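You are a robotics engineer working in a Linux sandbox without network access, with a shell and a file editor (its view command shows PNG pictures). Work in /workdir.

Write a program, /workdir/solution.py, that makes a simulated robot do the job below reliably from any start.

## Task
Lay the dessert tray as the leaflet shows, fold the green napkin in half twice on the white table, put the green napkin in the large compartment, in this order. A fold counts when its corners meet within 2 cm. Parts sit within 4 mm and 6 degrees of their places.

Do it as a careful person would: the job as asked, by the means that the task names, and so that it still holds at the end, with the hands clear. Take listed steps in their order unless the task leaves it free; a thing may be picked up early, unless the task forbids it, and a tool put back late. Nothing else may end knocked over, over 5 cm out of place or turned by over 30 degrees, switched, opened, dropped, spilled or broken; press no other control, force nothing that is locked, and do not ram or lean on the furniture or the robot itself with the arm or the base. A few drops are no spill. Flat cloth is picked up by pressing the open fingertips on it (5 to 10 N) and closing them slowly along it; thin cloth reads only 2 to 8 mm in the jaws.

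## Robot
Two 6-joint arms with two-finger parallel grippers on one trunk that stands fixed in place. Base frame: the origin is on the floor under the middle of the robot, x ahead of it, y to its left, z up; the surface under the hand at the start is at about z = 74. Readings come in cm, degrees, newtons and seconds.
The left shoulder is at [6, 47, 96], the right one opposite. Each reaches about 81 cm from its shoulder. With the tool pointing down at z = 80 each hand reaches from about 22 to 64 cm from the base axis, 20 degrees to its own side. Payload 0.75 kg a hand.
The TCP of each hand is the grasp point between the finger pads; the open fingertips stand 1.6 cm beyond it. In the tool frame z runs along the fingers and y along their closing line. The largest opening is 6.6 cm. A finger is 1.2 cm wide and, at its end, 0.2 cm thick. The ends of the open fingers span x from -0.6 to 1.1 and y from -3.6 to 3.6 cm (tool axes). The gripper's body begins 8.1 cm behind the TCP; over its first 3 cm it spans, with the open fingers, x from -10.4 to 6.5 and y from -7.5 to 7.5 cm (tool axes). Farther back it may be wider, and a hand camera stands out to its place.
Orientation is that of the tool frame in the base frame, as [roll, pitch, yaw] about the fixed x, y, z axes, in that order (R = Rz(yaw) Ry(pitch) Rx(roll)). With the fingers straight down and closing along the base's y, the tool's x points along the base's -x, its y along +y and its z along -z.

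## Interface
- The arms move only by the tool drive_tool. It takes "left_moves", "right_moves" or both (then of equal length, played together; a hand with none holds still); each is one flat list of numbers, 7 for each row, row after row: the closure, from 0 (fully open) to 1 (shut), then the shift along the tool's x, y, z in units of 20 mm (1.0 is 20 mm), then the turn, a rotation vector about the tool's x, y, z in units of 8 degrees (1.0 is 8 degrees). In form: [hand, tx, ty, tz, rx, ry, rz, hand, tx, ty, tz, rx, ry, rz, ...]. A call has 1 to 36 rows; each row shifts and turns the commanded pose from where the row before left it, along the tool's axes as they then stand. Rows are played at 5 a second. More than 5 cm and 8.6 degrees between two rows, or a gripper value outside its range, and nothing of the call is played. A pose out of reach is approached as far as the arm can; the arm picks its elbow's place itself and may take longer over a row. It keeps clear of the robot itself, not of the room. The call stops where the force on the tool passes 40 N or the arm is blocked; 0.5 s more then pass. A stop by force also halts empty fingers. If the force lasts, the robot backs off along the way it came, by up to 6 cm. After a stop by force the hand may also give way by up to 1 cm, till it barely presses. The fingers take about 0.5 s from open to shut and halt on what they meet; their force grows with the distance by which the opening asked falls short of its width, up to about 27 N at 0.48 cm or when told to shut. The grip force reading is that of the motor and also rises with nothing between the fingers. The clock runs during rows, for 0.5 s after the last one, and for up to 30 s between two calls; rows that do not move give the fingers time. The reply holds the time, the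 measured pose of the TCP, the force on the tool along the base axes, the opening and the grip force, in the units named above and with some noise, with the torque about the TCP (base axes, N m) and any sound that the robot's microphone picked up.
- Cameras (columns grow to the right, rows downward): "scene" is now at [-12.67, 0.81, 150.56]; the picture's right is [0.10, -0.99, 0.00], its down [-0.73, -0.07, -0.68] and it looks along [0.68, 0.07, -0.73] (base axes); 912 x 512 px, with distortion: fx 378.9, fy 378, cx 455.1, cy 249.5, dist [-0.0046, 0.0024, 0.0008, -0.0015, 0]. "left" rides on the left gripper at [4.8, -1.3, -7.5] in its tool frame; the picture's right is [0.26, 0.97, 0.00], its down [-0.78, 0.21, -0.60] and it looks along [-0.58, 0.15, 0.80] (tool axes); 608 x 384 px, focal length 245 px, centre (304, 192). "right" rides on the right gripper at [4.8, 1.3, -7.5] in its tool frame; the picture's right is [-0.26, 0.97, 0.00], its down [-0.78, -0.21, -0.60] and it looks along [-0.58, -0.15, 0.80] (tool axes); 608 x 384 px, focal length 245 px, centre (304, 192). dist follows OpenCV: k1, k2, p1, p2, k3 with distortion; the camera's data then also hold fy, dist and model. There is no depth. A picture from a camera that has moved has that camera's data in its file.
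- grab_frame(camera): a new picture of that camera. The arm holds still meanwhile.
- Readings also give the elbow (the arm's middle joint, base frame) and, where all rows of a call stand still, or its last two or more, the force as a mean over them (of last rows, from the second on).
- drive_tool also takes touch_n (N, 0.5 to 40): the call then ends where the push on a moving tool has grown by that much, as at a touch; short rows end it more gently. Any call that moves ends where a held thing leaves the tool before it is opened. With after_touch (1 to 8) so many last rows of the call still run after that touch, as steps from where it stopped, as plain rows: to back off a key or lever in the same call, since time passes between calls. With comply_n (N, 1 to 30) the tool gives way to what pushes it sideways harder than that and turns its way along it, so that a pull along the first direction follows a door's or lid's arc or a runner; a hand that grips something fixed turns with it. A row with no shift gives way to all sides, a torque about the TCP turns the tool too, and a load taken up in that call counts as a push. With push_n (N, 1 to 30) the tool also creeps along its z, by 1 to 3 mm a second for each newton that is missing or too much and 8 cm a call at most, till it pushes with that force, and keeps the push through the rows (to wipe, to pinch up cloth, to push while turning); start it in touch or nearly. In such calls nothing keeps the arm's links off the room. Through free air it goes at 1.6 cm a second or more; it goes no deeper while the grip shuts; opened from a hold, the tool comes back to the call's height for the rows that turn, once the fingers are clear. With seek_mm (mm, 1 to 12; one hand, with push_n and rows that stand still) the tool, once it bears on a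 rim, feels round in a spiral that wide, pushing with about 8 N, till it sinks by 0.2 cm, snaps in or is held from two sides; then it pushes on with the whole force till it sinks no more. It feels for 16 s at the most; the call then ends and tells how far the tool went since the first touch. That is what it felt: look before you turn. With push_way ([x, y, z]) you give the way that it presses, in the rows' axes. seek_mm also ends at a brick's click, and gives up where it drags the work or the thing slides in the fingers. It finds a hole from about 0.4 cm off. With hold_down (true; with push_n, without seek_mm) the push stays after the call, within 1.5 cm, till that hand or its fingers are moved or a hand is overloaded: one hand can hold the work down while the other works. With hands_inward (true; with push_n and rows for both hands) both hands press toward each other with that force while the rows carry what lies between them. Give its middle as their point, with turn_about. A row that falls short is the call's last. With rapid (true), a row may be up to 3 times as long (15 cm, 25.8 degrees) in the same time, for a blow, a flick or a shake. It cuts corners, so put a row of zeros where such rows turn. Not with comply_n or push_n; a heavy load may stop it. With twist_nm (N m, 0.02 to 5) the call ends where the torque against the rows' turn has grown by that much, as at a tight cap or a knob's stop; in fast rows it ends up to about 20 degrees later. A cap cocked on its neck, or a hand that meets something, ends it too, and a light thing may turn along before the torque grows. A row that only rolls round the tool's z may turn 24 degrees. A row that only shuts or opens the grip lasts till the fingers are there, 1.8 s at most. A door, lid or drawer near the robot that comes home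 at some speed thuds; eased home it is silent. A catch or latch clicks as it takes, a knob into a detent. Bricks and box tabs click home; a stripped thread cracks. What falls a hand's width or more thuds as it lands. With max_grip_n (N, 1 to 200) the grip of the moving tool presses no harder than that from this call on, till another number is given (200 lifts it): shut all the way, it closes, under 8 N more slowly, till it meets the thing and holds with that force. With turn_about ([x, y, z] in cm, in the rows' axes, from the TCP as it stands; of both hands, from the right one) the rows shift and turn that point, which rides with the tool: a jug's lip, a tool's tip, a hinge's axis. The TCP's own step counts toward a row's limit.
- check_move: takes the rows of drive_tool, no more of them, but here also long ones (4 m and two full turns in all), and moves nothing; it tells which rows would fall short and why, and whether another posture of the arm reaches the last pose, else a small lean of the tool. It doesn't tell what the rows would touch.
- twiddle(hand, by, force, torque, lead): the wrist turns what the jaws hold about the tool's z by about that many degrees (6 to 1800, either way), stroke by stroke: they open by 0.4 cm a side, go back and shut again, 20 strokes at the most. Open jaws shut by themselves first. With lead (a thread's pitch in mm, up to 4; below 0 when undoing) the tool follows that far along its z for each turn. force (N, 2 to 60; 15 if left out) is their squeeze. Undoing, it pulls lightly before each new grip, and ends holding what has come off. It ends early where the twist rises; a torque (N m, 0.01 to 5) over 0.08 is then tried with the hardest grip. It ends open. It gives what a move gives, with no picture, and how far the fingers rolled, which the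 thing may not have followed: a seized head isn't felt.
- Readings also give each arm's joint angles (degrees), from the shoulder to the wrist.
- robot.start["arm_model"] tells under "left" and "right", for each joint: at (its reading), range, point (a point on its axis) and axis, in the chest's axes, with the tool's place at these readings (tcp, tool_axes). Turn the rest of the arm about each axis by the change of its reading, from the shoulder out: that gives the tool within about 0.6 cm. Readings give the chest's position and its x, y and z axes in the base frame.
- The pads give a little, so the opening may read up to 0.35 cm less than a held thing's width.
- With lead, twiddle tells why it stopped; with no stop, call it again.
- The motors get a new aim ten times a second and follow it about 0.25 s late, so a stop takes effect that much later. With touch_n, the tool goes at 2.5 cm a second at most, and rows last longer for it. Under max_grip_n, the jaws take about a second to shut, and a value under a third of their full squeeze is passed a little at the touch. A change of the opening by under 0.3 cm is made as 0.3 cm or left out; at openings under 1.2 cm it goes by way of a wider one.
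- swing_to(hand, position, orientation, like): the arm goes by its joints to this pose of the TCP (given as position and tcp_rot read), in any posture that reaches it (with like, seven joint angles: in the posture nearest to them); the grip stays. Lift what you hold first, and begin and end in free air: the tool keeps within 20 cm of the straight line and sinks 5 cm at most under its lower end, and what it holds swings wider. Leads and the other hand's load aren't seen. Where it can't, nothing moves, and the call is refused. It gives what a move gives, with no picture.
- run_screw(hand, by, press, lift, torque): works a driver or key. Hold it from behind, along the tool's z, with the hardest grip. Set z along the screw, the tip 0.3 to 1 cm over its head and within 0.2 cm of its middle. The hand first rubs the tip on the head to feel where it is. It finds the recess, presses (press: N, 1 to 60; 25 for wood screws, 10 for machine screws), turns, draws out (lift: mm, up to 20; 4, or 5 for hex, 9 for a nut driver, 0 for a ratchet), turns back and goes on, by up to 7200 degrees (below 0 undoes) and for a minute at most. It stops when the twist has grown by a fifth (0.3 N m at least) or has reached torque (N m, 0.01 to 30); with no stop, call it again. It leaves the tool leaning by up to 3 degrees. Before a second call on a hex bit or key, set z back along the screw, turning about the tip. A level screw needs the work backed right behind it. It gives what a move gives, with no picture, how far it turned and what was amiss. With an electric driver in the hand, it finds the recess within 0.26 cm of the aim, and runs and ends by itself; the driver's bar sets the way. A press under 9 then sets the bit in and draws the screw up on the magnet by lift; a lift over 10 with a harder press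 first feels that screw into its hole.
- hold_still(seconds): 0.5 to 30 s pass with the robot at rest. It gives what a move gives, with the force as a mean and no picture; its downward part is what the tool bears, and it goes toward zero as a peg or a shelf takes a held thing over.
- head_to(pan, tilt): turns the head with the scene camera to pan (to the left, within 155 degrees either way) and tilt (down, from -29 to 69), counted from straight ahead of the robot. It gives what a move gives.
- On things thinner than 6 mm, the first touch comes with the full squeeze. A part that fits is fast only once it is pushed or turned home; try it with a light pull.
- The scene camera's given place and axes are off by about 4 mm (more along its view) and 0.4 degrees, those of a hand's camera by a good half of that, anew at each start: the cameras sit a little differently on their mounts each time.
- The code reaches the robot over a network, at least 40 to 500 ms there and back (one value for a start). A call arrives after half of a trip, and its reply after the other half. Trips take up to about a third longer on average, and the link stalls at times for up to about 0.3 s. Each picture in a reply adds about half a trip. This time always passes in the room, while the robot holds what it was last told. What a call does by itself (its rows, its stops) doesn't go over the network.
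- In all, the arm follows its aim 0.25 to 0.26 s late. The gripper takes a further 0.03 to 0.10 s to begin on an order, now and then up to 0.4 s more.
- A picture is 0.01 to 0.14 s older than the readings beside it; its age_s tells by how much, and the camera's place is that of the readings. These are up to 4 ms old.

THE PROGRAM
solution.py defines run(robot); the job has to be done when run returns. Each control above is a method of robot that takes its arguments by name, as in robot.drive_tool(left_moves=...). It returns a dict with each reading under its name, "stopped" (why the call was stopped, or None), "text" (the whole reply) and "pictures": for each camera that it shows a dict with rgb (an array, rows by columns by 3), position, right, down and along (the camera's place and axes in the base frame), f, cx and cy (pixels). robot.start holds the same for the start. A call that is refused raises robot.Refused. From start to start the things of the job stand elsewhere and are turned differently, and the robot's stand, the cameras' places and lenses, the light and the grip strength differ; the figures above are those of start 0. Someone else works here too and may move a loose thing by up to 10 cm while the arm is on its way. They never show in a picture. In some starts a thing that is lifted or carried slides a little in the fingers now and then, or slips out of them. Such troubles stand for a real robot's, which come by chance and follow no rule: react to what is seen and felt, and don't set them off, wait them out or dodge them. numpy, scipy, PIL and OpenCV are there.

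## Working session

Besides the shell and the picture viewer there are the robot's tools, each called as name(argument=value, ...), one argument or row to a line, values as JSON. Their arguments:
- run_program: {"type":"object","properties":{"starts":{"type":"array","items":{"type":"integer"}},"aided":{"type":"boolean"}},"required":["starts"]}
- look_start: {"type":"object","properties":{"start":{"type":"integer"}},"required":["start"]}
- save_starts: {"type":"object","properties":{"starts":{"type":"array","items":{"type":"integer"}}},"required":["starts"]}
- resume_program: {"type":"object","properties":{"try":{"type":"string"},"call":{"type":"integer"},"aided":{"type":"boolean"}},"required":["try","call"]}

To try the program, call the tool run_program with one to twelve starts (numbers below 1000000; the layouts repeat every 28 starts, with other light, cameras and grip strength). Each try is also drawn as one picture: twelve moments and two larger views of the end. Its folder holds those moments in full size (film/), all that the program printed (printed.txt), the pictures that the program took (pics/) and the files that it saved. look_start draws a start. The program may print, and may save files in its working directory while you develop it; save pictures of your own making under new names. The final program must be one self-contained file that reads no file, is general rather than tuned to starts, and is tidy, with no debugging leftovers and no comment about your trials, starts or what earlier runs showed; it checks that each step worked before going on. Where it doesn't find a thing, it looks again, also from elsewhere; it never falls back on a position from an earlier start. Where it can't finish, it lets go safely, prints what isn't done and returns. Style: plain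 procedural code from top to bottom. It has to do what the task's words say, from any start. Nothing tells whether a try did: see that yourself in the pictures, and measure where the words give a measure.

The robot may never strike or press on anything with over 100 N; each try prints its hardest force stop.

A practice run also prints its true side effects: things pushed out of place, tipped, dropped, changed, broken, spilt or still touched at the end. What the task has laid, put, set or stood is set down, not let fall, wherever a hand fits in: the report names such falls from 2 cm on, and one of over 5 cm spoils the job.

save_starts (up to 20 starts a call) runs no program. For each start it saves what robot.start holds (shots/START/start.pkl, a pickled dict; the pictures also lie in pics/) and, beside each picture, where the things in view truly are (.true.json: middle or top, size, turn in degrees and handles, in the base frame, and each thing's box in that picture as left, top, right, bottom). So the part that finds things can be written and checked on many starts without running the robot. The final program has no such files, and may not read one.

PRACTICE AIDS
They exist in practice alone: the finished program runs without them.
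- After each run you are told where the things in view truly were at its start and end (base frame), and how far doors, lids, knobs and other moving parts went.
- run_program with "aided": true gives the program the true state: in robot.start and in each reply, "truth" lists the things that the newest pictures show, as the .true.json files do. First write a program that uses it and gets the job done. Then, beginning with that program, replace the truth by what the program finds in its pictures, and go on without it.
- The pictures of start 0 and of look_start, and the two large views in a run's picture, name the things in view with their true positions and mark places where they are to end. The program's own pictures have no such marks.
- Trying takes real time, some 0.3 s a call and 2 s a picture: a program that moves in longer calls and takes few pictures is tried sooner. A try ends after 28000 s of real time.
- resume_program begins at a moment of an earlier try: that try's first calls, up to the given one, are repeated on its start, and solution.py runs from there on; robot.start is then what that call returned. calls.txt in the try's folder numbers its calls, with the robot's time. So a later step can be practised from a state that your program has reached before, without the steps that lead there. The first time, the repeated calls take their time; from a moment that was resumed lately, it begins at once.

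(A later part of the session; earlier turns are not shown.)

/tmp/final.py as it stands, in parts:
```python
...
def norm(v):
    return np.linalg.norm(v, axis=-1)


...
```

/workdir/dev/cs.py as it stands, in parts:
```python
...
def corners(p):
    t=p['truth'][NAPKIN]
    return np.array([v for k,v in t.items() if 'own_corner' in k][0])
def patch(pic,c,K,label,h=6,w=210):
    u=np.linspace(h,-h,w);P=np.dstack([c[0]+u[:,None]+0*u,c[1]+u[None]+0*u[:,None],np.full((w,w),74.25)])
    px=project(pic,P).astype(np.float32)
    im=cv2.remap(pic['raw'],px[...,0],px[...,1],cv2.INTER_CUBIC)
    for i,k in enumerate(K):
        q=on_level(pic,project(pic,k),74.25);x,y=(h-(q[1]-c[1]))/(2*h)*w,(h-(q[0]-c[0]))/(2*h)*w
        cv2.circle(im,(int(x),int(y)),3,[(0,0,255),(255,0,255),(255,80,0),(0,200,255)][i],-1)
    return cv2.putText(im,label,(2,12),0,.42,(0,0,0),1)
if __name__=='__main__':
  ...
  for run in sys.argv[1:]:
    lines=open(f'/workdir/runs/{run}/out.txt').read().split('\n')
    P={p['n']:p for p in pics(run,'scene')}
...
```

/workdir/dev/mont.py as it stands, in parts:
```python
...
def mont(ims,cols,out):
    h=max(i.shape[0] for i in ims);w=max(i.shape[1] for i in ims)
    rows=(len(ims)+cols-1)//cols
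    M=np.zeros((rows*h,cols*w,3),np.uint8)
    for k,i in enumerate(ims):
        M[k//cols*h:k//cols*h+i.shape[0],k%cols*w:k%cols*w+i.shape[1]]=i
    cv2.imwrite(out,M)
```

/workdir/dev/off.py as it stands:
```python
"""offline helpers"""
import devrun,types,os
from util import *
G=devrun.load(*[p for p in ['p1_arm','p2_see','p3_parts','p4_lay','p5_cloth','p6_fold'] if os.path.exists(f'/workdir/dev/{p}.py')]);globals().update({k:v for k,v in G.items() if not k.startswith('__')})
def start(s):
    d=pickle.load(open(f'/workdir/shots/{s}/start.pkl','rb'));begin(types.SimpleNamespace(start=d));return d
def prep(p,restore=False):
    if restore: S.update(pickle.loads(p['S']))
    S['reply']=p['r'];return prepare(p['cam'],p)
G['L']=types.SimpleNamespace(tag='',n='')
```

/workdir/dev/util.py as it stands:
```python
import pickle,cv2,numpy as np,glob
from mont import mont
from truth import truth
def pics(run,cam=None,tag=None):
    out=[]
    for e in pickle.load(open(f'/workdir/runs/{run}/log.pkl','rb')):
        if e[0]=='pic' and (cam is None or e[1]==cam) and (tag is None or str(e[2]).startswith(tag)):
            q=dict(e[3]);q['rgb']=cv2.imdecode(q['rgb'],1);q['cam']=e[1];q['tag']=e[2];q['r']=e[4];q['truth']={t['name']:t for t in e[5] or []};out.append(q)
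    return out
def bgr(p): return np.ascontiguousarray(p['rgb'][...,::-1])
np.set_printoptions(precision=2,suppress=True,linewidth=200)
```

View /workdir/dev/a.png

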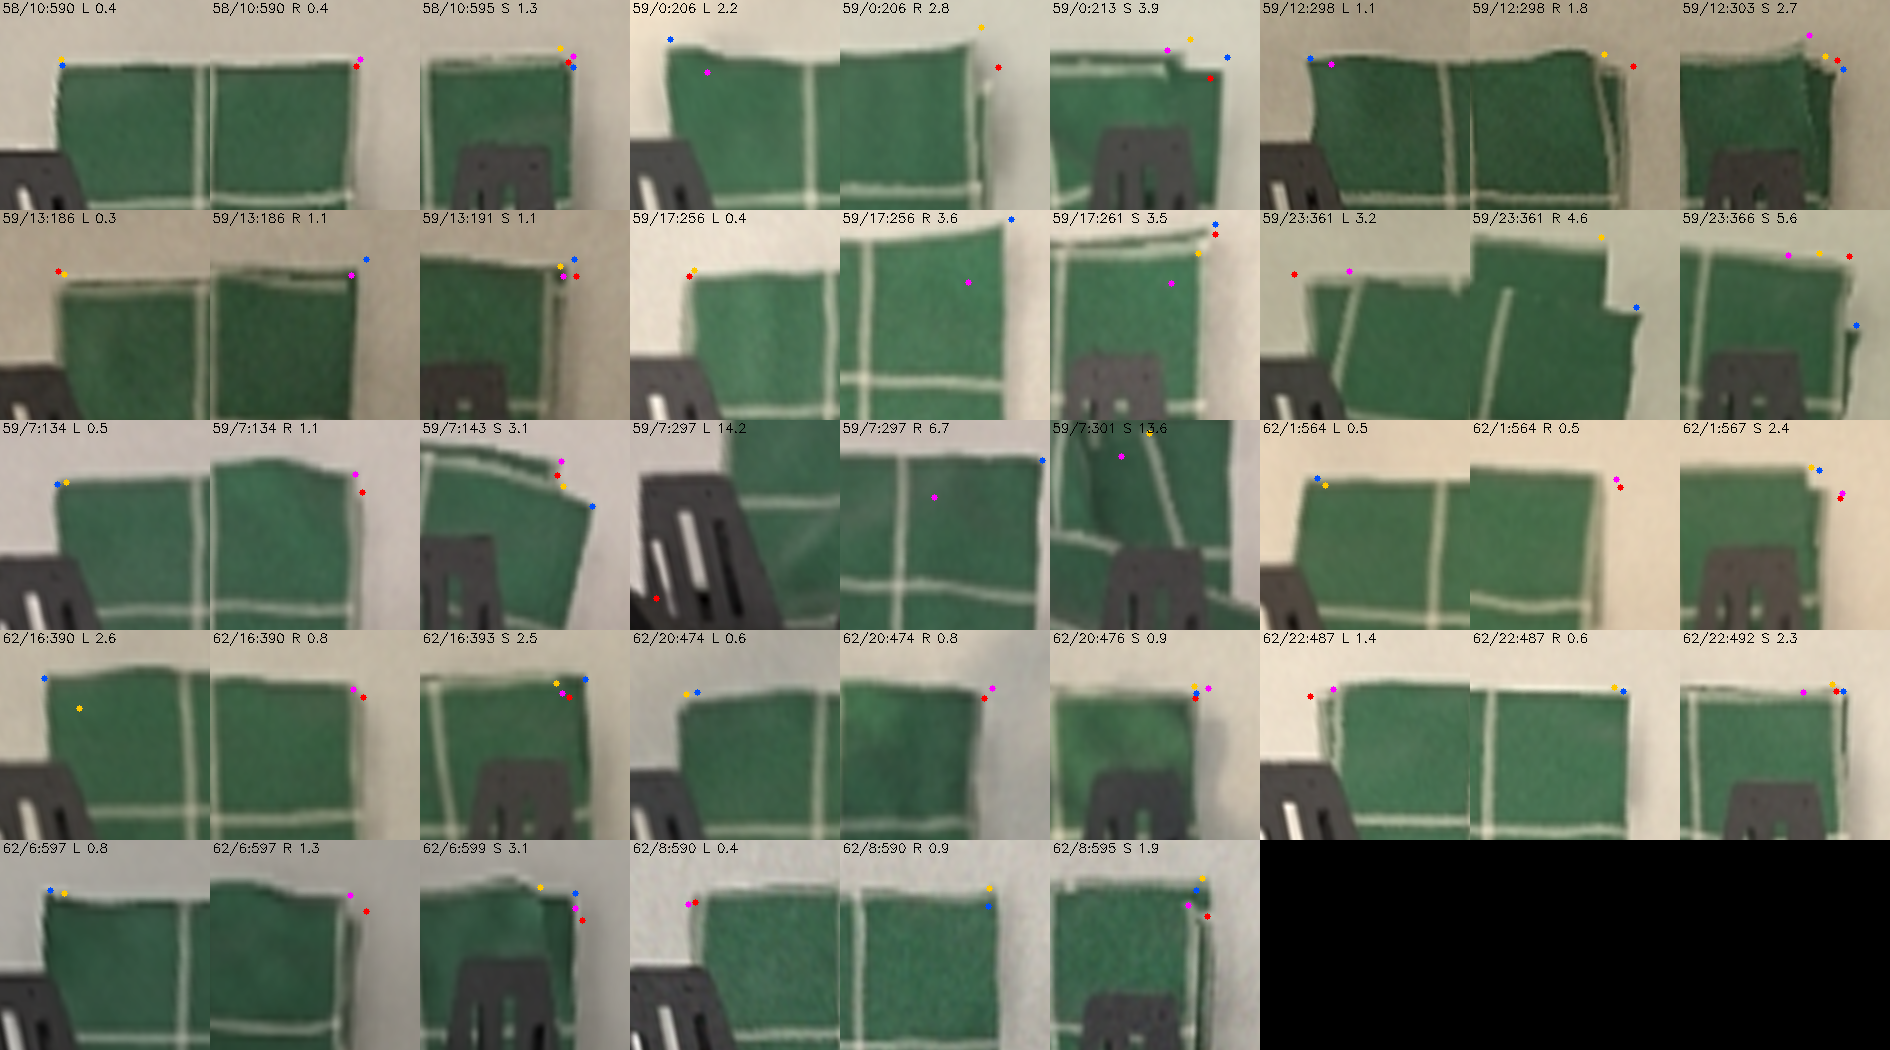

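```bash
cd /workdir/dev; cat st.py | head -30; python st.py 062_start7,062_start14,062_start24
```

```text
"""st.py run,run.. [cols] [a b]: top views of the napkin states"""
import cv2,numpy as np,sys,pickle,devrun
from util import *
g=devrun.load('p1_arm','p2_see','p3_parts','p4_lay','p5_cloth');S=g['S']
n=int(sys.argv[2]) if len(sys.argv)>2 else 10;a,b=map(int,sys.argv[3:5]) if len(sys.argv)>4 else (0,1e9);o=[]
for run in sys.argv[1].split(','):
    for p in pics(run,'scene','state'):
        if not a<=p['n']<=b or 'spread_out' not in p['who'] and 'strip_is' not in p['who']: continue
        S.update(pickle.loads(p['S']));S['reply']=p['r'];pic=g['prepare']('scene',p)
        im=np.dstack([g['from_above'](pic,np.float32(c),74.2) for c in np.moveaxis(bgr(p),2,0)]).astype(np.uint8)[10:250,235:505][::-1,::-1]
        w=1700//n;o.append(cv2.putText(cv2.resize(im,(w,w*240//270),interpolation=cv2.INTER_AREA),f"{run.split('t')[-1]}:{p['n']}",(3,12),0,.45,(0,0,255),1))
o+=[o[0]*0]*(-len(o)%n)
mont(o,n,'a.png')
```

View /workdir/dev/a.png

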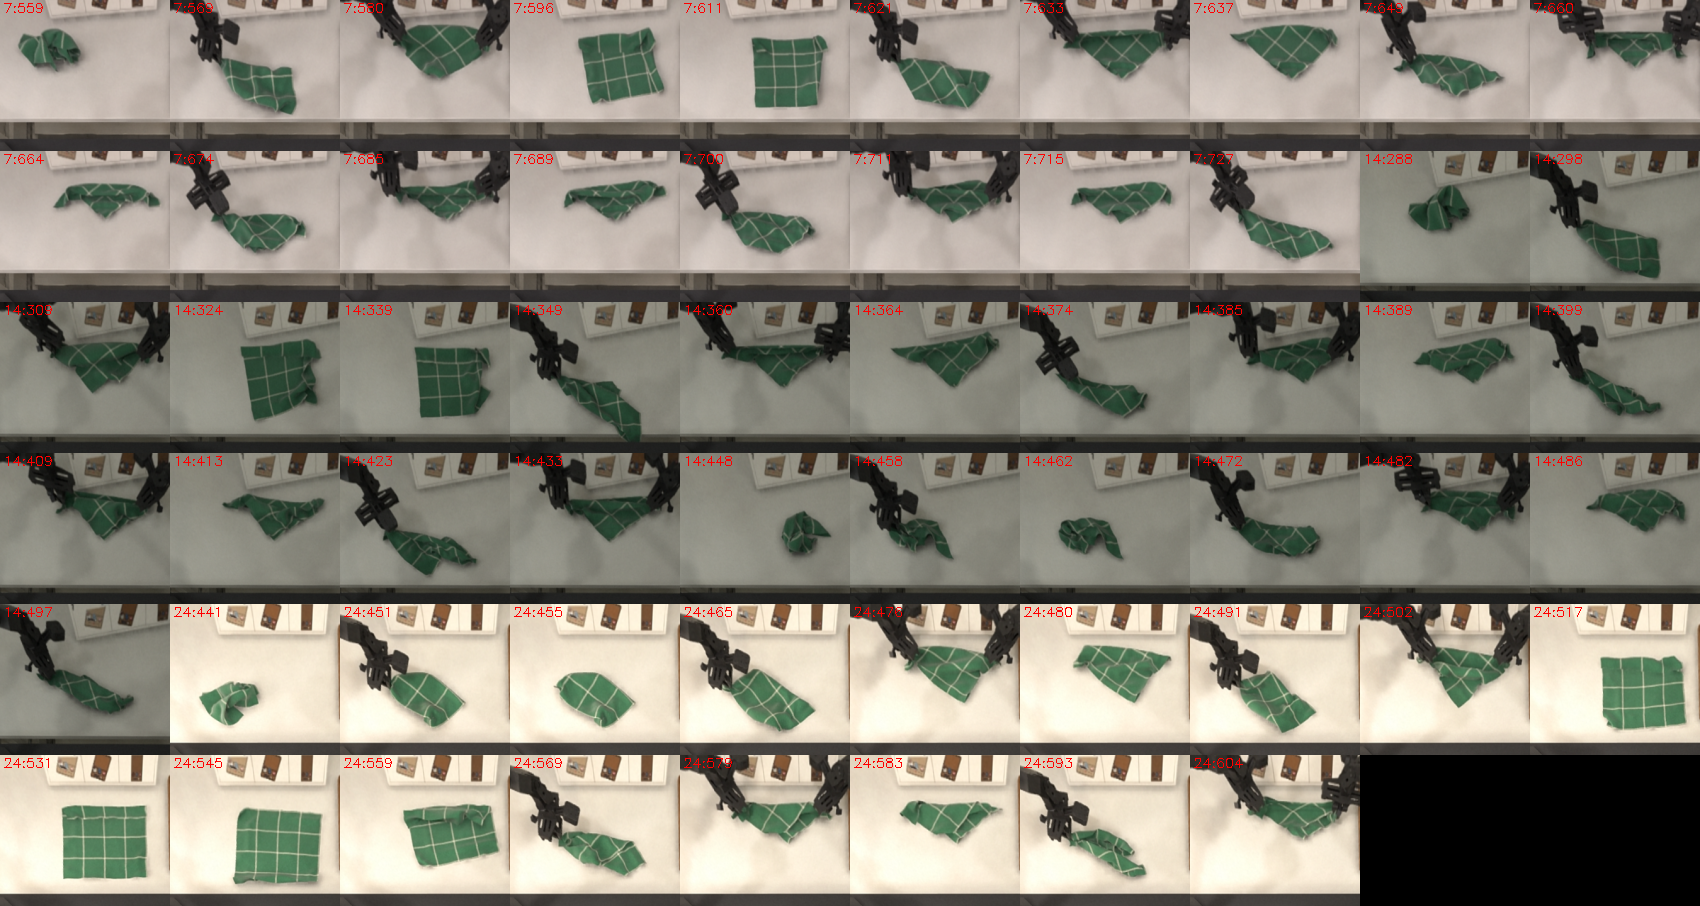

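```bash
cd /workdir/dev; cat > cn.py <<'E'
"""near corners in the flat state vs. result in the strip"""
import sys
from cs import *
o=[]
for run in sys.argv[1:]:
    lines=open(f'/workdir/runs/{run}/out.txt').read().split('\n')
    P={p['n']:p for p in pics(run,'scene')}
    folds=[int(l.split()[0]) for l in lines if ' FOLD ' in l];st=[int(l.split()[0]) for l in lines if '## strip' in l]
    for s in st:
        g=max(k for k in folds if k<s);g=max(k for k in P if k<=g);p=P[g]
        K2=corners(P[min(P,key=lambda j:abs(j-s))])
        pic=prep(p,True);pic['raw']=bgr(p);K=corners(p)
        for e in (1,-1):
            i=np.argmax(K[:,:2]@[-1,e]);j=np.argmax(K[:,:2]@[1,e]);d=K2[i]-K2[j]
            if norm(d)<4.5: o.append((norm(d),patch(pic,K[i]+[2.5,-2.5*e,0],K,f"{run[1:3]}/{run[9:]} {'SLR'[e]} {d[0]:.1f} {d[1]*e:.1f} {d[2]:.1f} z{K[i,2]-74:.1f}",w=170)))
o=[b for a,b in sorted(o,key=lambda t:t[0])]
o+=[o[0]*0]*(-len(o)%11);mont(o,11,'a.png')
E
sed -i 's/0,.42,(0,0,0),1)/0,.36,(0,0,0),1)/' cs.py; python cn.py $(grep -l "## strip" ../runs/0{57,58,59,60,61,62}*/out.txt | cut -d/ -f3)
```

```text
(no output)
```

View /workdir/dev/a.png

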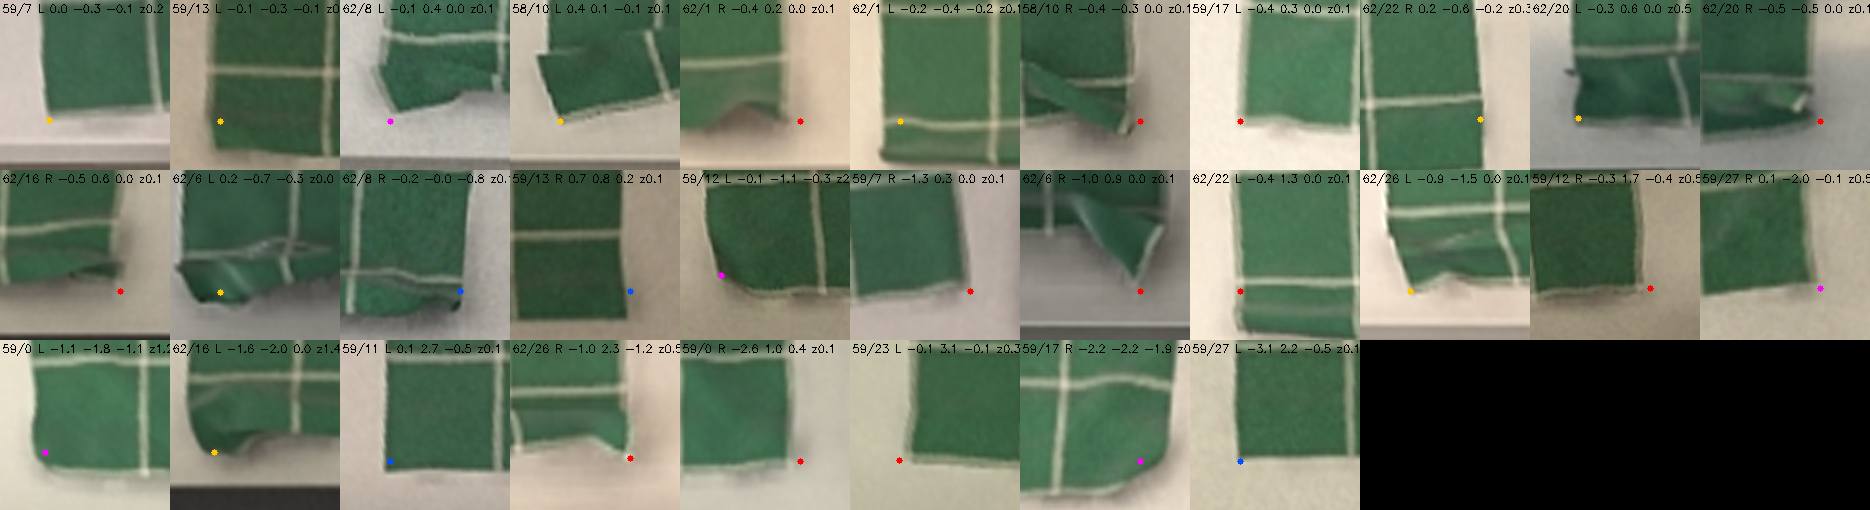

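```bash
cd /workdir/dev; cat p4_lay.py
```

```text
# ---------------------------------------------------------------- room for the hands

def disc(radius):
    return cv2.getStructuringElement(cv2.MORPH_ELLIPSE, (2 * int(round(radius / CELL)) + 1,) * 2)


def on_map(layer, points):
    cells = np.clip(np.round((points[..., :2] - MAP_ORIGIN) / CELL), 0, np.array(MAP_XY.shape[:2]) - 1).astype(int)
    return layer[cells[..., 0], cells[..., 1]]


def spine(name, pose):
    """The points round which a part's radius sweeps its footprint."""
    return pose[0] + np.outer(np.arange(-5, 6) if name == SPOON else [0], pose[1][:, 0])


def relief(without=None):
    """A map of how high things stand."""
    local = in_tray(np.dstack([MAP_XY, MAP_XY[..., 0]]))[..., :2]
    inside = (TRAY_HALF - abs(local)).min(-1)
    top = np.where((inside > 0.9) & (abs(local[..., 1] + 3.8) > 0.4), TRAY_FLOOR, 2.0) * (inside > 0)
    for name, pose in S["parts"].items():
        for point in spine(name, pose) if name != without else []:
            covered = norm(MAP_XY - point[:2]) < PARTS[name]["radius"]
            top[covered] = np.maximum(top[covered], point[2] + PARTS[name]["height"] - TABLE)
            if name == GLASS:
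                top[norm(MAP_XY - point[:2]) < 2.55] -= 1.05
    if without != NAPKIN:
        top = np.maximum(top, np.minimum(1.5 * CELL * ndimage.distance_transform_edt(S["napkin"]), 6))
    local = (MAP_XY - S["leaflet"][:2]) @ rot_z(S["leaflet"][2])[:2, :2]
    top = np.maximum(top, np.clip(1.9 * (local[..., 0] + 1.5), 0, 27) * (abs(local[..., 1]) < 22))
    return np.float32(TABLE + np.where(MAP_XY[..., 0] < 19, 10, top))


def hand_points(opening):
    """Points on the fingers, the camera and the gripper's body (tool frame); the fingertips come first."""
    points = []
    for back in (0, 1, 2, 3, 4.5, 6, 8):
        thick, broad = min(0.2 + 0.43 * back, 2.3), min(0.5 + 0.28 * back, 2.4)
        points += [(0.25 + x, s * (opening / 2 + y), TIP - back)
                   for x in (-broad, 0, broad) for y in (0, thick) for s in (-1, 1)]
    points += [(x, y, -7.2) for x in (3.5, 6.5) for y in (-3, 0, 3)]
    points += [(x, y, -8.1) for x in (-3, 0, 3) for y in np.linspace(-7.5, 7.5, 7)]
    points += [(x, y, z) for x in (-10.4, -7, 4) for y in (-3, 0, 3) for z in (-8.1, -12, -16)]
    return np.array(points)


def within_reach(hand, p, R):
    """The pose, drawn back as far as the arm's length and the leaflet demand."""
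    for _ in range(40):
        body = p + hand_points(OPENING) @ R.T
        if inverse(hand, p, R)[2] < 42:
            p = p - 0.5 * unit(at(p - 20 * R[:, 2] - shoulder(hand), 0))
        elif (before_leaflet(body) + 0.5 * np.minimum(body[:, 2] - TABLE, 30)).min() < 2.5:
            p = p - [0.5, 0, 0]
        else:
            break
    return p, R


def travel(goals, over=TABLE + 12, alone=True):
    """Take empty hands to their poses above all that stands on the table; the other hand makes way."""
    park(*[hand for hand in SIDE if alone and hand not in goals])
    routes = {}
    for hand, (p, R) in goals.items():
        p0, R0 = tcp(hand)
        height = over if norm(p - p0) > 2 or norm(turn_of(R0.T @ R)) > 10 else 0
        routes[hand] = [within_reach(hand, at(q, max(q[2], height)), Q) if height else (q, Q)
                        for q, Q in [(p0, R0)] + way(hand, p, R)] + [(p, R)]
    for _ in range(3):
        if not move(routes, step=3.5, rest=1) or all(norm(tcp(hand)[0] - goals[hand][0]) < 1.5 for hand in goals):
            return
        routes = {hand: way(hand, *routes[hand][-2]) + routes[hand][-1:] for hand in routes}
    raise Unfinished("an arm is blocked")


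# ---------------------------------------------------------------- looking round

def napkin_mask(pic):
    mask = ndimage.binary_closing((pic["green"] > 0.1) & (pic["fingers"] == 0), iterations=3)
    labels, count = ndimage.label(mask)
    if count == 0:
        return mask
    return ndimage.binary_fill_holes(labels == 1 + np.bincount(labels.ravel())[1:].argmax())


def turn_head(pan):
    if S.get("pan") != pan:
        S["pan"], S["reply"] = pan, S["robot"].head_to(pan=pan, tilt=50)


def overview(pan=0.0):
    """A scene picture with both hands out of the way."""
    park(*SIDE)
    turn_head(pan)
    return look("scene")


def move_tray(tray):
    """Note the tray's new place, to which what stands on it has gone along."""
    for name, (p, R) in S["parts"].items():
        if on_tray(p):
            S["parts"][name] = from_tray(in_tray(p), tray), rot_z(tray[2] - S["tray"][2]) @ R
    S["tray"] = tray


def take_stock(names, pan=0.0):
    """Find the tray, the napkin and these parts anew with the scene camera; returns the parts that were seen."""
    pic = overview(pan)
    tray, leaflet = find_tray(pic), find_leaflet(pic)
    if tray is not None and norm(from_tray(TRAY_POINTS, tray) - from_tray(TRAY_POINTS)).max() > 1:
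        move_tray(tray)
    if leaflet is not None:
        S["leaflet"] = leaflet
    S["napkin"] = from_above(pic, napkin_mask(pic), TABLE + 0.5) > 0.5
    found = find_parts(pic, names)
    S["parts"].update(found)
    S["spout seen"] = False
    return found


def viewpoint(hand, target, R, distance):
    """The TCP's place from which the hand's camera sees the target just above the fingertips."""
    return target - R @ (S["mount"][hand][0] + distance * np.array([-0.4, 0.11 * SIDE[hand], 0.91]))


def survey():
    """Find the tray, calibrate the robot on views of it, and find the other things."""
    for pan in (0.0, -15.0, -30.0, 15.0):
        pics = [overview(pan)]
        S["tray"], S["leaflet"] = find_tray(pics[0]), find_leaflet(pics[0])
        if S["tray"] is not None and S["leaflet"] is not None:
            break
    else:
        raise Unfinished("the tray or the leaflet is nowhere to be seen")
    middle = from_tray([0, -6, 1])
    views, out = [], bearing("right", middle)
    for roll, lean, distance in ((140, 0, 26), (70, 15, 26), (0, 0, 30), (0, 25, 28), (-70, 0, 26), (-140, 20, 26)):
        turns = [tool_axes(out + roll, lean + more, out) for more in (0, 15, 30)]
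        views.append(("right", [(viewpoint("right", middle, R, distance), R) for R in turns]))
    for place, lean, roll in (((45, 30, 100), 30, 0), ((36, 3, 92), 0, 0), ((42, -3, 92), 35, 0),
                              ((40, -2, 96), 35, 50), ((32, -8, 96), 35, -50), ((32, -8, 96), 40, -110)):
        toward = heading(middle - place)
        views.append(("left", [(np.array(place, float), tool_axes(toward + roll, lean, toward))]))
    for hand, poses in views:
        for p, R in [pose for pose in poses if ease(hand, *pose) > 2][:1]:
            travel({hand: within_reach(hand, p, R)})
            pics.append(look(hand))
    calibrate(pics)
    S["napkin"] = from_above(pics[0], napkin_mask(pics[0]), TABLE + 0.5) > 0.5


# ---------------------------------------------------------------- choosing grasps

TURNS = np.arange(0, 360, 15)                   # of the hand about the upright, counted from the part's heading
LEANS = (-40, -30, -20, -10, 0, 10, 20, 30, 40, 45, 50, 55, 60)
ROLLS = (0, -8, 8, -16, 16, -24, 24)            # of the spoon about its handle, to reach farther
MARGINS = ((0.0, 1000), (0.5, 6), (1.0, 2), (2.0, 0.7))     # what it costs to pass a thing closer than that


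def rolled(pose, roll):
    """The pose tipped onto the edge of the spoon's handle."""
    edge = np.array([0, -0.5 * np.sign(roll), 0])
    return pose[0] + pose[1] @ (edge - rot_x(roll) @ edge), pose[1] @ rot_x(roll)


def grasp_pose(name, pose, lean, turn):
    R = pose[1] @ tool_axes(turn, lean)
    return pose[0] + pose[1] @ PARTS[name]["hold"] - R @ [0.3, 0, TIP - PARTS[name]["bite"]], R


def jaw_gap(name, in_place):
    """How far the jaws open round the part; among its neighbours on the tray there is less room."""
    return min(PARTS[name]["wide"] + (0.8 if in_place else 1.8), OPENING)


def grasp_costs(name, pose, reliefs, in_place=False):
    """How awkward each grasp of the part is, by hand, lean, turn and roll; 1000 and more cannot be done."""
    points = hand_points(jaw_gap(name, in_place))
    back = TIP - points[:, 2]
    costs = np.full((2, len(LEANS), len(TURNS), len(ROLLS) if name == SPOON else 1), 1000.0)
    for i, j, r in np.ndindex(costs.shape[1:]):
        lean, turn = LEANS[i], TURNS[j]
        if name == SPOON and turn % 180:
            continue
        p, R = grasp_pose(name, rolled(pose, ROLLS[r]), lean, turn)
        body = p + points @ R.T
        cost = (lean / 25) ** 2 + 0.5 * (lean < 0) + (ROLLS[r] / 6) ** 2
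        cost += in_place * (lean / (12 if name == CHERRY else 17 if lean > 0 and name in (GLASS, JUG, LID) else 23)) ** 4
        cost += sum(price for (margin, price), top in zip(MARGINS, reliefs)
                    if (body[:, 2] + 0.3 - (margin + 0.6) * np.minimum(back / 8, 1) < on_map(top, body)).any())
        if name == JUG and abs(lean) < 40:
            cost += np.interp(abs(wrap(turn)), (0, 30, 45, 60, 120, 135, 180), (0, 0.2, 1, 1000, 1000, 4, 3))
        for k, hand in enumerate(SIDE):
            spare = ease(hand, p, R) if norm(p - shoulder(hand)) < 82 else -1
            if spare > 0:
                costs[k, i, j, r] = cost + 4 * np.exp(-spare / 10)
    return costs


def free_spots(name):
    """Places on the table with room for the part, and a map of how much room there is."""
    room = CELL * ndimage.distance_transform_edt((relief(without=name) == TABLE) & (MAP_XY[..., 0] > S["edge"] + 1))
    spots = [at(spot, TABLE) for spot in MAP_XY[48:150:16, 200:380:16].reshape(-1, 2)
             if on_map(room, spot) > (7 if name == SPOON else PARTS[name]["radius"] + 2)]
    return sorted(spots, key=lambda spot: norm(spot[:2] - [32, -4])), room


def plan_move(name, target):
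    """The hand, the grasp and where to set the part down: at the target, or where it can be taken better."""
    top, pose = relief(without=name), S["parts"][name]
    reliefs = [cv2.dilate(top, disc(margin)) for margin, _ in MARGINS]
    in_place = norm(pose[0] - target[0]) < 1.5

    def pair(take, put, goal):
        """The cheapest way from one of the grasps take to one of the grasps put, with the same hand and lean."""
        costs = take.min(3)[..., None] + put.min(3)[..., None, :]
        if name in (JUG, SPOON):
            costs = costs + 1000 * (1 - np.eye(len(TURNS)))
        k, i, j, end = np.unravel_index(costs.argmin(), costs.shape)
        goal = rolled((goal[0], goal[1] @ rot_z(TURNS[end] - TURNS[j])), ROLLS[put[k, i, end].argmin()])
        return costs.min(), list(SIDE)[k], (LEANS[i], TURNS[j], ROLLS[take[k, i, j].argmin()]), goal

    take, put = grasp_costs(name, pose, reliefs, in_place), grasp_costs(name, target, reliefs, True)
    best = pair(take, put, target)
    spots, room = free_spots(name)
    for spot in [spot for spot in spots if norm(spot - pose[0]) > 2][:12] if best[0] > 5 else []:
        there = grasp_costs(name, standing(spot - at(PARTS[name]["hold"], 0)), reliefs)
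        for shift, yaw in enumerate(TURNS if name in (JUG, SPOON) else [0]):
            stop, costs = standing(spot - at(rot_z(yaw) @ PARTS[name]["hold"], 0), yaw), np.roll(there, -shift, 2)
            (first, *plan), second = pair(take, costs, stop), pair(costs, put, target)[0]
            if first + second + 5 < best[0] and on_map(room, spine(name, stop)).min() > 2.5:
                best = (first + second + 5, *plan)
    note("cost", best[0])
    if best[0] >= 1000:
        raise Unfinished(f"no hand can bring the {name} to its place")
    return best[1:]


# ---------------------------------------------------------------- laying the tray

# Where the part is aimed (tool frame), try after try, till it sinks into its ring.
NUDGES = [(0, 0), (0.12, 0), (-0.12, 0), (0, 0.12), (0, -0.12)]


def look_by_tray(hand):
    """A hand's picture whose viewpoint is taken from the tray in it; None if the tray is not where it was."""
    pic = look(hand)
    hidden = pic["fingers"].copy()
    for name, pose in S["parts"].items():
        wall = turned((PARTS[name]["radius"] + 0.1, 0), (PARTS[name]["radius"] + 0.1, PARTS[name]["height"]))
        pixels = project(pic, (spine(name, pose)[:, None] + wall @ pose[1].T).reshape(-1, 3))
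        pixels = pixels[pixels[:, 0] > -1e4]
        if len(pixels):
            cv2.fillConvexPoly(hidden, cv2.convexHull(np.int32(pixels)), 1.0)
    tray, (place, axes), matches = fit_tray({**pic, "fingers": hidden}, S["tray"], (10, 6, 4, 3), (0.1, 0.25))
    expected = np.sum(sample(hidden, project(pic, from_tray(TRAY_POINTS[TRAY_KINDS > 0])), 1) == 0)
    place = (place - at(tray, TABLE)) @ rot_z(tray[2])
    note("matches", len(matches[0]), int(expected), from_tray(place) - pic["eye"][0])
    if len(matches[0]) < max(10, 0.4 * expected):
        return None
    if norm(from_tray(place) - pic["eye"][0]) > 0.35:
        move_tray(tray)
    pic["eye"] = from_tray(place), rot_z(S["tray"][2] - tray[2]) @ axes
    return pic


def tool_in(pic):
    """The tool's pose according to the picture's viewpoint."""
    offset, turn = mount(pic["camera"], S["error"][pic["camera"]])
    R = pic["eye"][1] @ turn.T
    return pic["eye"][0] - R @ offset, R


def turn_by_spout(pic, pose):
    """The jug's pose with the heading that the picture shows, if it shows it."""
    turned_pose = find_spout(pic, pose)
    if turned_pose is None:
        return pose
    S["spout seen"] = True
    return fit_part([pic], JUG, turned_pose, [0.2, 0.2, 0, 0, 0, 10], (0.3, 0.15))[0]


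def locate(pic, name):
    """Measure a standing part in a hand's picture, searching for it if it has gone; tells whether it is seen."""
    p, R = S["parts"][name]
    pose, fit = max((fit_part([pic], name, (at(p, level(name, p)), R), on_table(name), (1.0, 0.5, 0.3, 0.15)[first:])
                     for first in (0, 1, 2)), key=lambda result: result[1])
    if fit < 0.5:
        for found in find_parts(pic, [name]).values():
            found, better = fit_part([pic], name, found, on_table(name))
            if better > max(fit + 0.1, 0.5):
                pose, fit, S["spout seen"] = found, better, False
    note("locate", name, pose[0] - S["parts"][name][0], fit)
    if fit < (0.26 if name == CHERRY else 0.35):
        return False
    S["parts"][name] = turn_by_spout(pic, pose) if name == JUG else pose
    return True


def grip(hand, squeeze):
    set_jaws([hand], 0, max_grip_n=squeeze)
    drive({hand: [[1, 0, 0, 0, 0, 0, 0]] * 2})


def withdraw(hand, distance=8.0):
    p, R = tcp(hand)
    move({hand: [(p + 1.2 * UP - 0.6 * R[:, 2], R), within_reach(hand, p + UP - distance * R[:, 2], R)]},
         step=1.5, rest=1)


def pick(name, hand, lean, turn, roll):
    """Take the part with this grasp; tells whether it is held."""
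    part, planned = PARTS[name], S["parts"][name]
    p, R = grasp_pose(name, rolled(planned, roll), lean, turn)
    travel({hand: within_reach(hand, p - 9 * R[:, 2], R)})
    set_jaws([hand], jaw_gap(name, on_tray(p)))
    for back in (part["height"] - part["hold"][2] + part["bite"] + 1.2, 0.8, None):
< truncated 79 characters >er, the fingers may hide too much
            S["lost"] = True
        now = S["parts"][name]
        if S.get("lost") or norm(now[0] - planned[0]) > 1.2 or norm(turn_of(now[1].T @ planned[1])) > 12:
            withdraw(hand, 9 - (p - tcp(hand)[0]) @ R[:, 2])
            return False
        p, R = grasp_pose(name, rolled(now, roll), lean, turn)
        if back:
            move({hand: [(p - back * R[:, 2], R)]}, step=1.0, rest=1)
        settle(hand, p - (back if back and back > 1 else 0) * R[:, 2], within=0.12)
    note("grasp off", (tcp(hand)[0] - p) @ R)
    grip(hand, part["squeeze"])
    note("width", width(hand))
    if abs(width(hand) - part["wide"] + 0.15) > 0.55:
        set_jaws([hand], jaw_gap(name, on_tray(p)))
        withdraw(hand)
        return False
    (p, R), now = tcp(hand), rolled(now, roll)
    held = R.T @ (now[0] - p), tool_axes(turn, lean).T if name == SPOON else R.T @ now[1]
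    S["held"] = held[0] - [0, (held[0] + held[1] @ part["hold"])[1], 0], held[1]
    return True


def holds(hand, name):
    return width(hand) > 0.55 * PARTS[name]["wide"]


def watch_held(hand, name, by_tray):
    """Measure how the part sits in the fingers; returns the tool's pose as the picture gives it, or None."""
    p, R = tcp(hand)
    S["parts"][name] = p + R @ S["held"][0], R @ S["held"][1]
    pic = look_by_tray(hand) if by_tray else look(hand)
    if pic is None:
        return None
    p, R = tool_in(pic)
    if name == LID:                             # it has the jug's colour
        pic["fingers"] = np.maximum(pic["fingers"], cv2.dilate(silhouette(pic, JUG, S["parts"][JUG]), np.ones((5, 5))))
    place, axes = p + R @ S["held"][0], R @ S["held"][1]
    pose, fit = fit_part([pic], name, (place, axes), [0.3, 0.2, 0.1, 0, 1.0, 0], (0.8, 0.4, 0.2, 0.12), R)
    for aside, down in itertools.product((0, -1, 1), (0.6, 1.4)) if fit < 0.45 else []:     # it may have slid
        slid, better = fit_part([pic], name, (place + aside * R[:, 0] - down * UP, axes), [0.6, 0.2, 0.6, 0, 1.0, 0],
                                (0.8, 0.4, 0.2, 0.12), R)
        if better > max(fit + 0.1, 0.5):
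            pose, fit = slid, better
    if name == JUG:
        pose = turn_by_spout(pic, pose)
    note("held", R.T @ (pose[0] - p) - S["held"][0], turn_of(R.T @ pose[1] @ S["held"][1].T), fit)
    if fit > 0.3:
        S["held"] = R.T @ (pose[0] - p) * [1, name != CHERRY, 1], R.T @ pose[1]
    return p, R


def carrying_pose(goal, above):
    """The tool's pose that holds the part so far above the goal."""
    R = goal[1] @ S["held"][1].T
    return goal[0] + above * UP - R @ S["held"][0], R


def carry(hand, name, goal):
    """Bring the held part over its goal, no higher than what stands in the way demands."""
    top, (p0, R0) = cv2.dilate(relief(without=name), disc(1.5)), tcp(hand)
    foot = spine(name, S["held"])[:, None] + turned((0, 0), (PARTS[name]["radius"], 0))[::3] @ S["held"][1].T
    points = np.vstack([hand_points(width(hand)), foot.reshape(-1, 3)])
    p1, R1 = carrying_pose(goal, 2.2)
    routes = []
    for detour in (0, -5, 5, -10, 10):
        aside = detour * unit(np.cross(p1 - p0, UP))
        route = [(p + aside * np.sin(np.pi * k / 24), R) for k, (p, R) in enumerate([(p0, R0)] + way(hand, p1, R1, 24))]
        heights = np.array([(on_map(top, p + points @ R.T) - points @ R[2]).max() + 1.6 for p, R in route])
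        heights[[0, -1]] = np.maximum(heights[[0, -1]], [p0[2] + 1.6, p1[2]])
        heights = np.minimum(ndimage.maximum_filter1d(heights, 7), TABLE + 18)
        route = [(at(p, z), R) for (p, R), z in zip(route, heights)]
        if detour == 0 or min(ease(hand, *pose) for pose in route) > 0:
            routes.append((heights.mean() + 0.1 * abs(detour), [within_reach(hand, *pose) for pose in route[::2]]))
    route = min(routes, key=lambda route: route[0])[1]
    for leg in (route[:1], route[1:7], route[7:], [(p1, R1)]):
        if holds(hand, name):
            move({hand: leg}, step=2.0 if len(leg) > 1 else 1.0, rest=1)


def lower(hand, name, goal, nudge):
    """Let the held part down on the goal, steered by the hand's camera; tells whether it got all the way down."""
    for above in (1.5, 0.8, -0.05):
        seen = holds(hand, name) and watch_held(hand, name, on_tray(goal[0]))
        if not seen and (above > 1 or not holds(hand, name)):
            S["lost"] = True
            return False
        p0, R0 = tcp(hand)
        p, R = seen or (p0, R0)
        aim = p0 + R0 @ R.T @ (goal[0] - p) + R0 @ at(nudge, 0), R0 @ R.T @ goal[1]
        note("put", p + R @ S["held"][0] - goal[0], turn_of(R @ S["held"][1] @ goal[1].T))
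        if above > 1:
            follow({hand: [carrying_pose(aim, above)]}, rest=1, spread=4)
        elif above > 0:
            settle(hand, aim[0] + above * UP, -UP, S["held"][0], within=0.07, press=1.4)
        else:
            short = settle(hand, aim[0] + above * UP, -UP, S["held"][0], within=0.12)
    note("down", short)
    return short < 0.3


def put(name, hand, goal):
    """Set the held part down at the goal or, if it will not sink in there, on the table; tells which."""
    carry(hand, name, goal)
    for nudge in NUDGES:
        there = lower(hand, name, goal, nudge) or not on_tray(goal[0])
        if there or S.get("lost"):
            break
        move({hand: [(tcp(hand)[0] + 2.2 * UP, tcp(hand)[1])]}, step=1.0, rest=1)
    if not there and holds(hand, name):
        spots = [standing(spot, heading(goal[1][:, 0]) + bearing(hand, spot) - bearing(hand, goal[0]))
                 for spot in free_spots(name)[0][:12]]
        goal = max(spots, key=lambda spot: ease(hand, *carrying_pose(spot, 0)))
        note("ASIDE")
        carry(hand, name, goal)
        lower(hand, name, goal, NUDGES[0])
    if not holds(hand, name):
        note("DROPPED")
        S["lost"] = True
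    S["parts"][name], S["held"] = standing(goal[0], heading(goal[1][:, 0])), None
    set_jaws([hand], jaw_gap(name, on_tray(goal[0])))
    withdraw(hand)
    return there and not S.get("lost")


def place_of(name):
    """The pose that the leaflet gives the part, on the tray or on the part under it."""
    part = PARTS[name]
    foot = from_tray(part["place"]) if part["on"] == TRAY else S["parts"][part["on"]][0]
    if name == CHERRY:                          # the glass has some play in its ring
        foot = (foot + from_tray(PARTS[GLASS]["place"])) / 2
    return standing(at(foot, level(name, foot)), S["tray"][2])


def side_view(hands, name, away_from):
    """A hand and its pose from which its camera sees the part aslant, unhidden and from another side."""
    target, top = S["parts"][name][0] + PARTS[name]["height"] * UP, cv2.dilate(relief(without=name), disc(1.5))
    views = []
    for hand, yaw, lean in itertools.product(hands, TURNS, (0, 15, 30)):
        R, ray = tool_axes(yaw, lean), tool_axes(yaw, 42)[:, 2]
        p = target - 21 * ray - R @ (S["mount"][hand][0] * [1, 0, 1])
        p[2] = max(p[2], TABLE + 11)
        sight, body = np.linspace(target - 7 * ray, target - 20 * ray, 14), p + hand_points(OPENING) @ R.T
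        if ease(hand, p, R) > 0 and (body[:, 2] > on_map(top, body)).all():
            hidden = (sight[:, 2] - 2 < on_map(top, sight)).any()
            cost = 100 * hidden + abs(abs(wrap(yaw - away_from)) - 90) + 200 / (ease(hand, p, R) + 5)
            views.append((cost, hand, (p, R)))
    return min(views, key=lambda view: view[0])[1:] if views else (hands[0], tcp(hands[0]))


def sits_right(name, hand, within):
    """Look from two sides whether the part that the hand has just left sits level in its place."""
    set_jaws([hand], OPENING)
    first = look_by_tray(hand)
    if first is None or not locate(first, name):
        S["lost"] = True
        return False
    travel({hand: side_view([hand], name, heading(-tcp(hand)[1][:, 0]))[1]})
    pics = [pic for pic in (first, look_by_tray(hand)) if pic]
    (p, R), fit = fit_part(pics, name, S["parts"][name], [0.5, 0.5, 0.05, 0, 0.5, 5] if name == SPOON else [0.5, 0.5, 0.4, 8, 8, 5 * (name == JUG)],
                           (0.6, 0.3, 0.2, 0.15), S["parts"][name][1])
    foot, axes = place_of(name)
    top = np.multiply(PARTS[name]["hold"], UP)
    off, tilt = p + R @ top - top - foot, np.degrees(np.arccos(min(R[2, 2], 1)))
    yaw = heading(R[:, 0])
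    S["parts"][name] = standing(foot + at(off, 0), yaw)
    note("sits", name, off, "tilt", tilt, "yaw", wrap(yaw - S["tray"][2]), "fit", fit, len(pics))
    return (norm(off[:2]) < within
            and (name in (CHERRY, SPOON) or off[2] < 1.3 * within and tilt < 24 * within)
            and (name not in (JUG, SPOON) or abs(wrap(yaw - S["tray"][2])) < 13 * within))


def lay(name, waiting):
    """Bring one part to its place, by way of a free spot on the table if one grasp cannot do it."""
    allowance, S["spout seen"] = np.zeros(3), False
    for attempt in range(16):
        if S.pop("lost", False) or name not in S["parts"]:
            take_stock(waiting)
        if name not in S["parts"]:
            continue
        if name == JUG and not S["spout seen"]:
            hand, pose = side_view(list(SIDE), JUG, 90 + 50 * attempt)
            set_jaws([hand], OPENING)
            travel({hand: pose})
            S["lost"] = not locate(look(hand), JUG)
            continue
        foot, axes = place_of(name)
        hand, grasp, goal = plan_move(name, (foot + allowance, axes))
        note("PLAN", name, hand, np.array(grasp), goal[0])
        if pick(name, hand, *grasp) and put(name, hand, goal) and on_tray(goal[0]):
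            if sits_right(name, hand, 0.25 + 0.01 * attempt + 0.02 * (name != CHERRY)):
                return
            if name in (MACARON, SPOON):            # nothing centres these, so aim off against the error seen
                allowance = np.clip(allowance + 0.4 * (place_of(name)[0] - S["parts"][name][0]), -0.3, 0.3)
    raise Unfinished(f"the {name} is not in its place")


def still_sits(name, within):
    """Tells whether a part that was laid earlier is still in its place."""
    for side in (0, 60):
        travel({"right": side_view(["right"], name, side)[1]})
        if sits_right(name, "right", within if name == CHERRY else 0.42):
            return True
        if S.pop("lost", False):
            take_stock([name])
    return False


# ---------------------------------------------------------------- sliding the tray

HANDLES = np.array([(0, -18.1, 0.9), (0, 18.1, 0.9), (10.9, 3, 0.9), (-10.9, 3, 0.9)])      # on the rim
GYRATION = 11.5                                 # the tray's weight rests about this far from its middle


def tray_pose(middle, yaw):
    """The tray's place and heading when the middle of its large compartment is there."""
    return np.r_[middle[:2] - (rot_z(yaw) @ COMPARTMENT)[:2], yaw]


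def drawn(handle, goal):
    """The places that the tray passes while this point of its rim, about which it is free to turn, goes to the goal."""
    start, turn = from_tray(COMPARTMENT), wrap(goal[2] - S["tray"][2])
    trays = [S["tray"]]
    for t in np.linspace(0, 1, 41)[1:]:
        place = from_tray(handle, tray_pose(start + t * (from_tray(COMPARTMENT, goal) - start), S["tray"][2] + t * turn))
        lever = rot_z(trays[-1][2]) @ handle
        yaw = trays[-1][2] + np.degrees(cross(lever, place - from_tray(handle, trays[-1])) / (lever @ lever + GYRATION ** 2))
        trays.append(at(place - rot_z(yaw) @ handle, yaw))
    return trays[::4]


def plan_slide(goal):
    """The right hand's poses along the stroke that brings the tray nearest to the goal."""
    top, plans = cv2.dilate(relief(without=NAPKIN), disc(0.5)), []
    for handle in HANDLES:
        trays = drawn(handle, goal)
        miss = norm(from_tray(HANDLES, trays[-1]) - from_tray(HANDLES, goal)).mean()
        for side, lean in itertools.product((0, 180), (0, 15, -15, 30, -30, 42)):
            axes = [tool_axes(tray[2] + side + 90 * (handle[0] != 0), lean) for tray in trays]
            poses = [(from_tray(handle, tray) - R @ TIPS + 0.47 * abs(R[2, 0]) * UP, R) for tray, R in zip(trays, axes)]
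            spare, body = min(ease("right", *pose) for pose in poses), poses[0][0] + hand_points(2.8)[24:] @ axes[0].T
            blocked = spare < 0 or (body[:, 2] < on_map(top, body)).any()
            plans.append((miss + (lean / 30) ** 2 + 2 * np.exp(-spare / 10) + 1000 * blocked, poses))
    cost, poses = min(plans, key=lambda plan: plan[0])
    note("stroke", cost, in_tray(poses[0][0]))
    if cost >= 1000:
        raise Unfinished("the tray cannot be taken by its rim")
    return poses


def slide_tray(goal, within=2.0, degrees=10):
    """Take the tray by its rim and slide it along the table till it is that near to the goal."""
    for _ in range(7):
        note("TRAY", S["tray"], "goal", goal)
        if norm(goal[:2] - S["tray"][:2]) < within and abs(wrap(goal[2] - S["tray"][2])) < degrees:
            return
        (p, R), *route = plan_slide(goal)
        before = from_tray(HANDLES)
        travel({"right": within_reach("right", p + 7 * UP, R)})
        set_jaws(["right"], 2.8)
        if look_by_tray("right") is not None and norm(from_tray(HANDLES) - before).max() < 0.8:
            move({"right": [(p + 1.2 * UP, R)]}, step=1.0, rest=1)
            if settle("right", p, -UP, within=0.2) < 0.45:
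                grip("right", 25)
            if 0.2 < width("right") < 2:
                move({"right": [(q - 0.15 * UP, Q) for q, Q in route]}, step=0.4, rest=1)
            set_jaws(["right"], 2.8, max_grip_n=200)
            withdraw("right")
        take_stock([])
    raise Unfinished("the tray could not be slid to where it is needed")


def tray_for_laying():
    """Where the tray has to be, and can be, for an upright hand to reach all its places."""
    out = max(np.array([(1, 0, 0), (-1, 0, 0), (0, 1, 0), (0, -1, 0)]), key=lambda out: out @ in_tray(shoulder("right")))
    others = np.vstack([spine(name, pose) for name, pose in S["parts"].items()] + [UP])
    places = np.array([np.add(part["place"], part["hold"]) for part in PARTS.values() if part["on"] == TRAY])
    for pull in range(13):
        farthest = norm((from_tray(places + pull * out) - shoulder("right"))[:, :2]).max()
        ahead = abs(in_tray(others) - (pull + 3) * out)[:, :2] < TRAY_HALF + 1.5
        if farthest < (57 if pull else 61) or ahead.all(1).any():
            break
    return at(from_tray(pull * out), S["tray"][2])


def tray_for_napkin(home):
    """The place nearest to its own where the tray has its large compartment open to the left and in reach."""
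    (x, y, _), yaw = from_tray(COMPARTMENT, home), home[2]
    if abs(wrap(yaw)) > 135:
        yaw = -92.0
    elif abs(wrap(yaw, 90)) > 20:
        yaw -= wrap(yaw, 90)
    near = max(49, S["edge"] + 25) if wrap(yaw) < -45 else 45
    far = min(58, 40 + before_leaflet(np.linspace([50, -22], [50, 0])).min())
    return tray_pose(np.array([np.clip(x, near, max(near, far)), min(y, -29.0)]), yaw)
```

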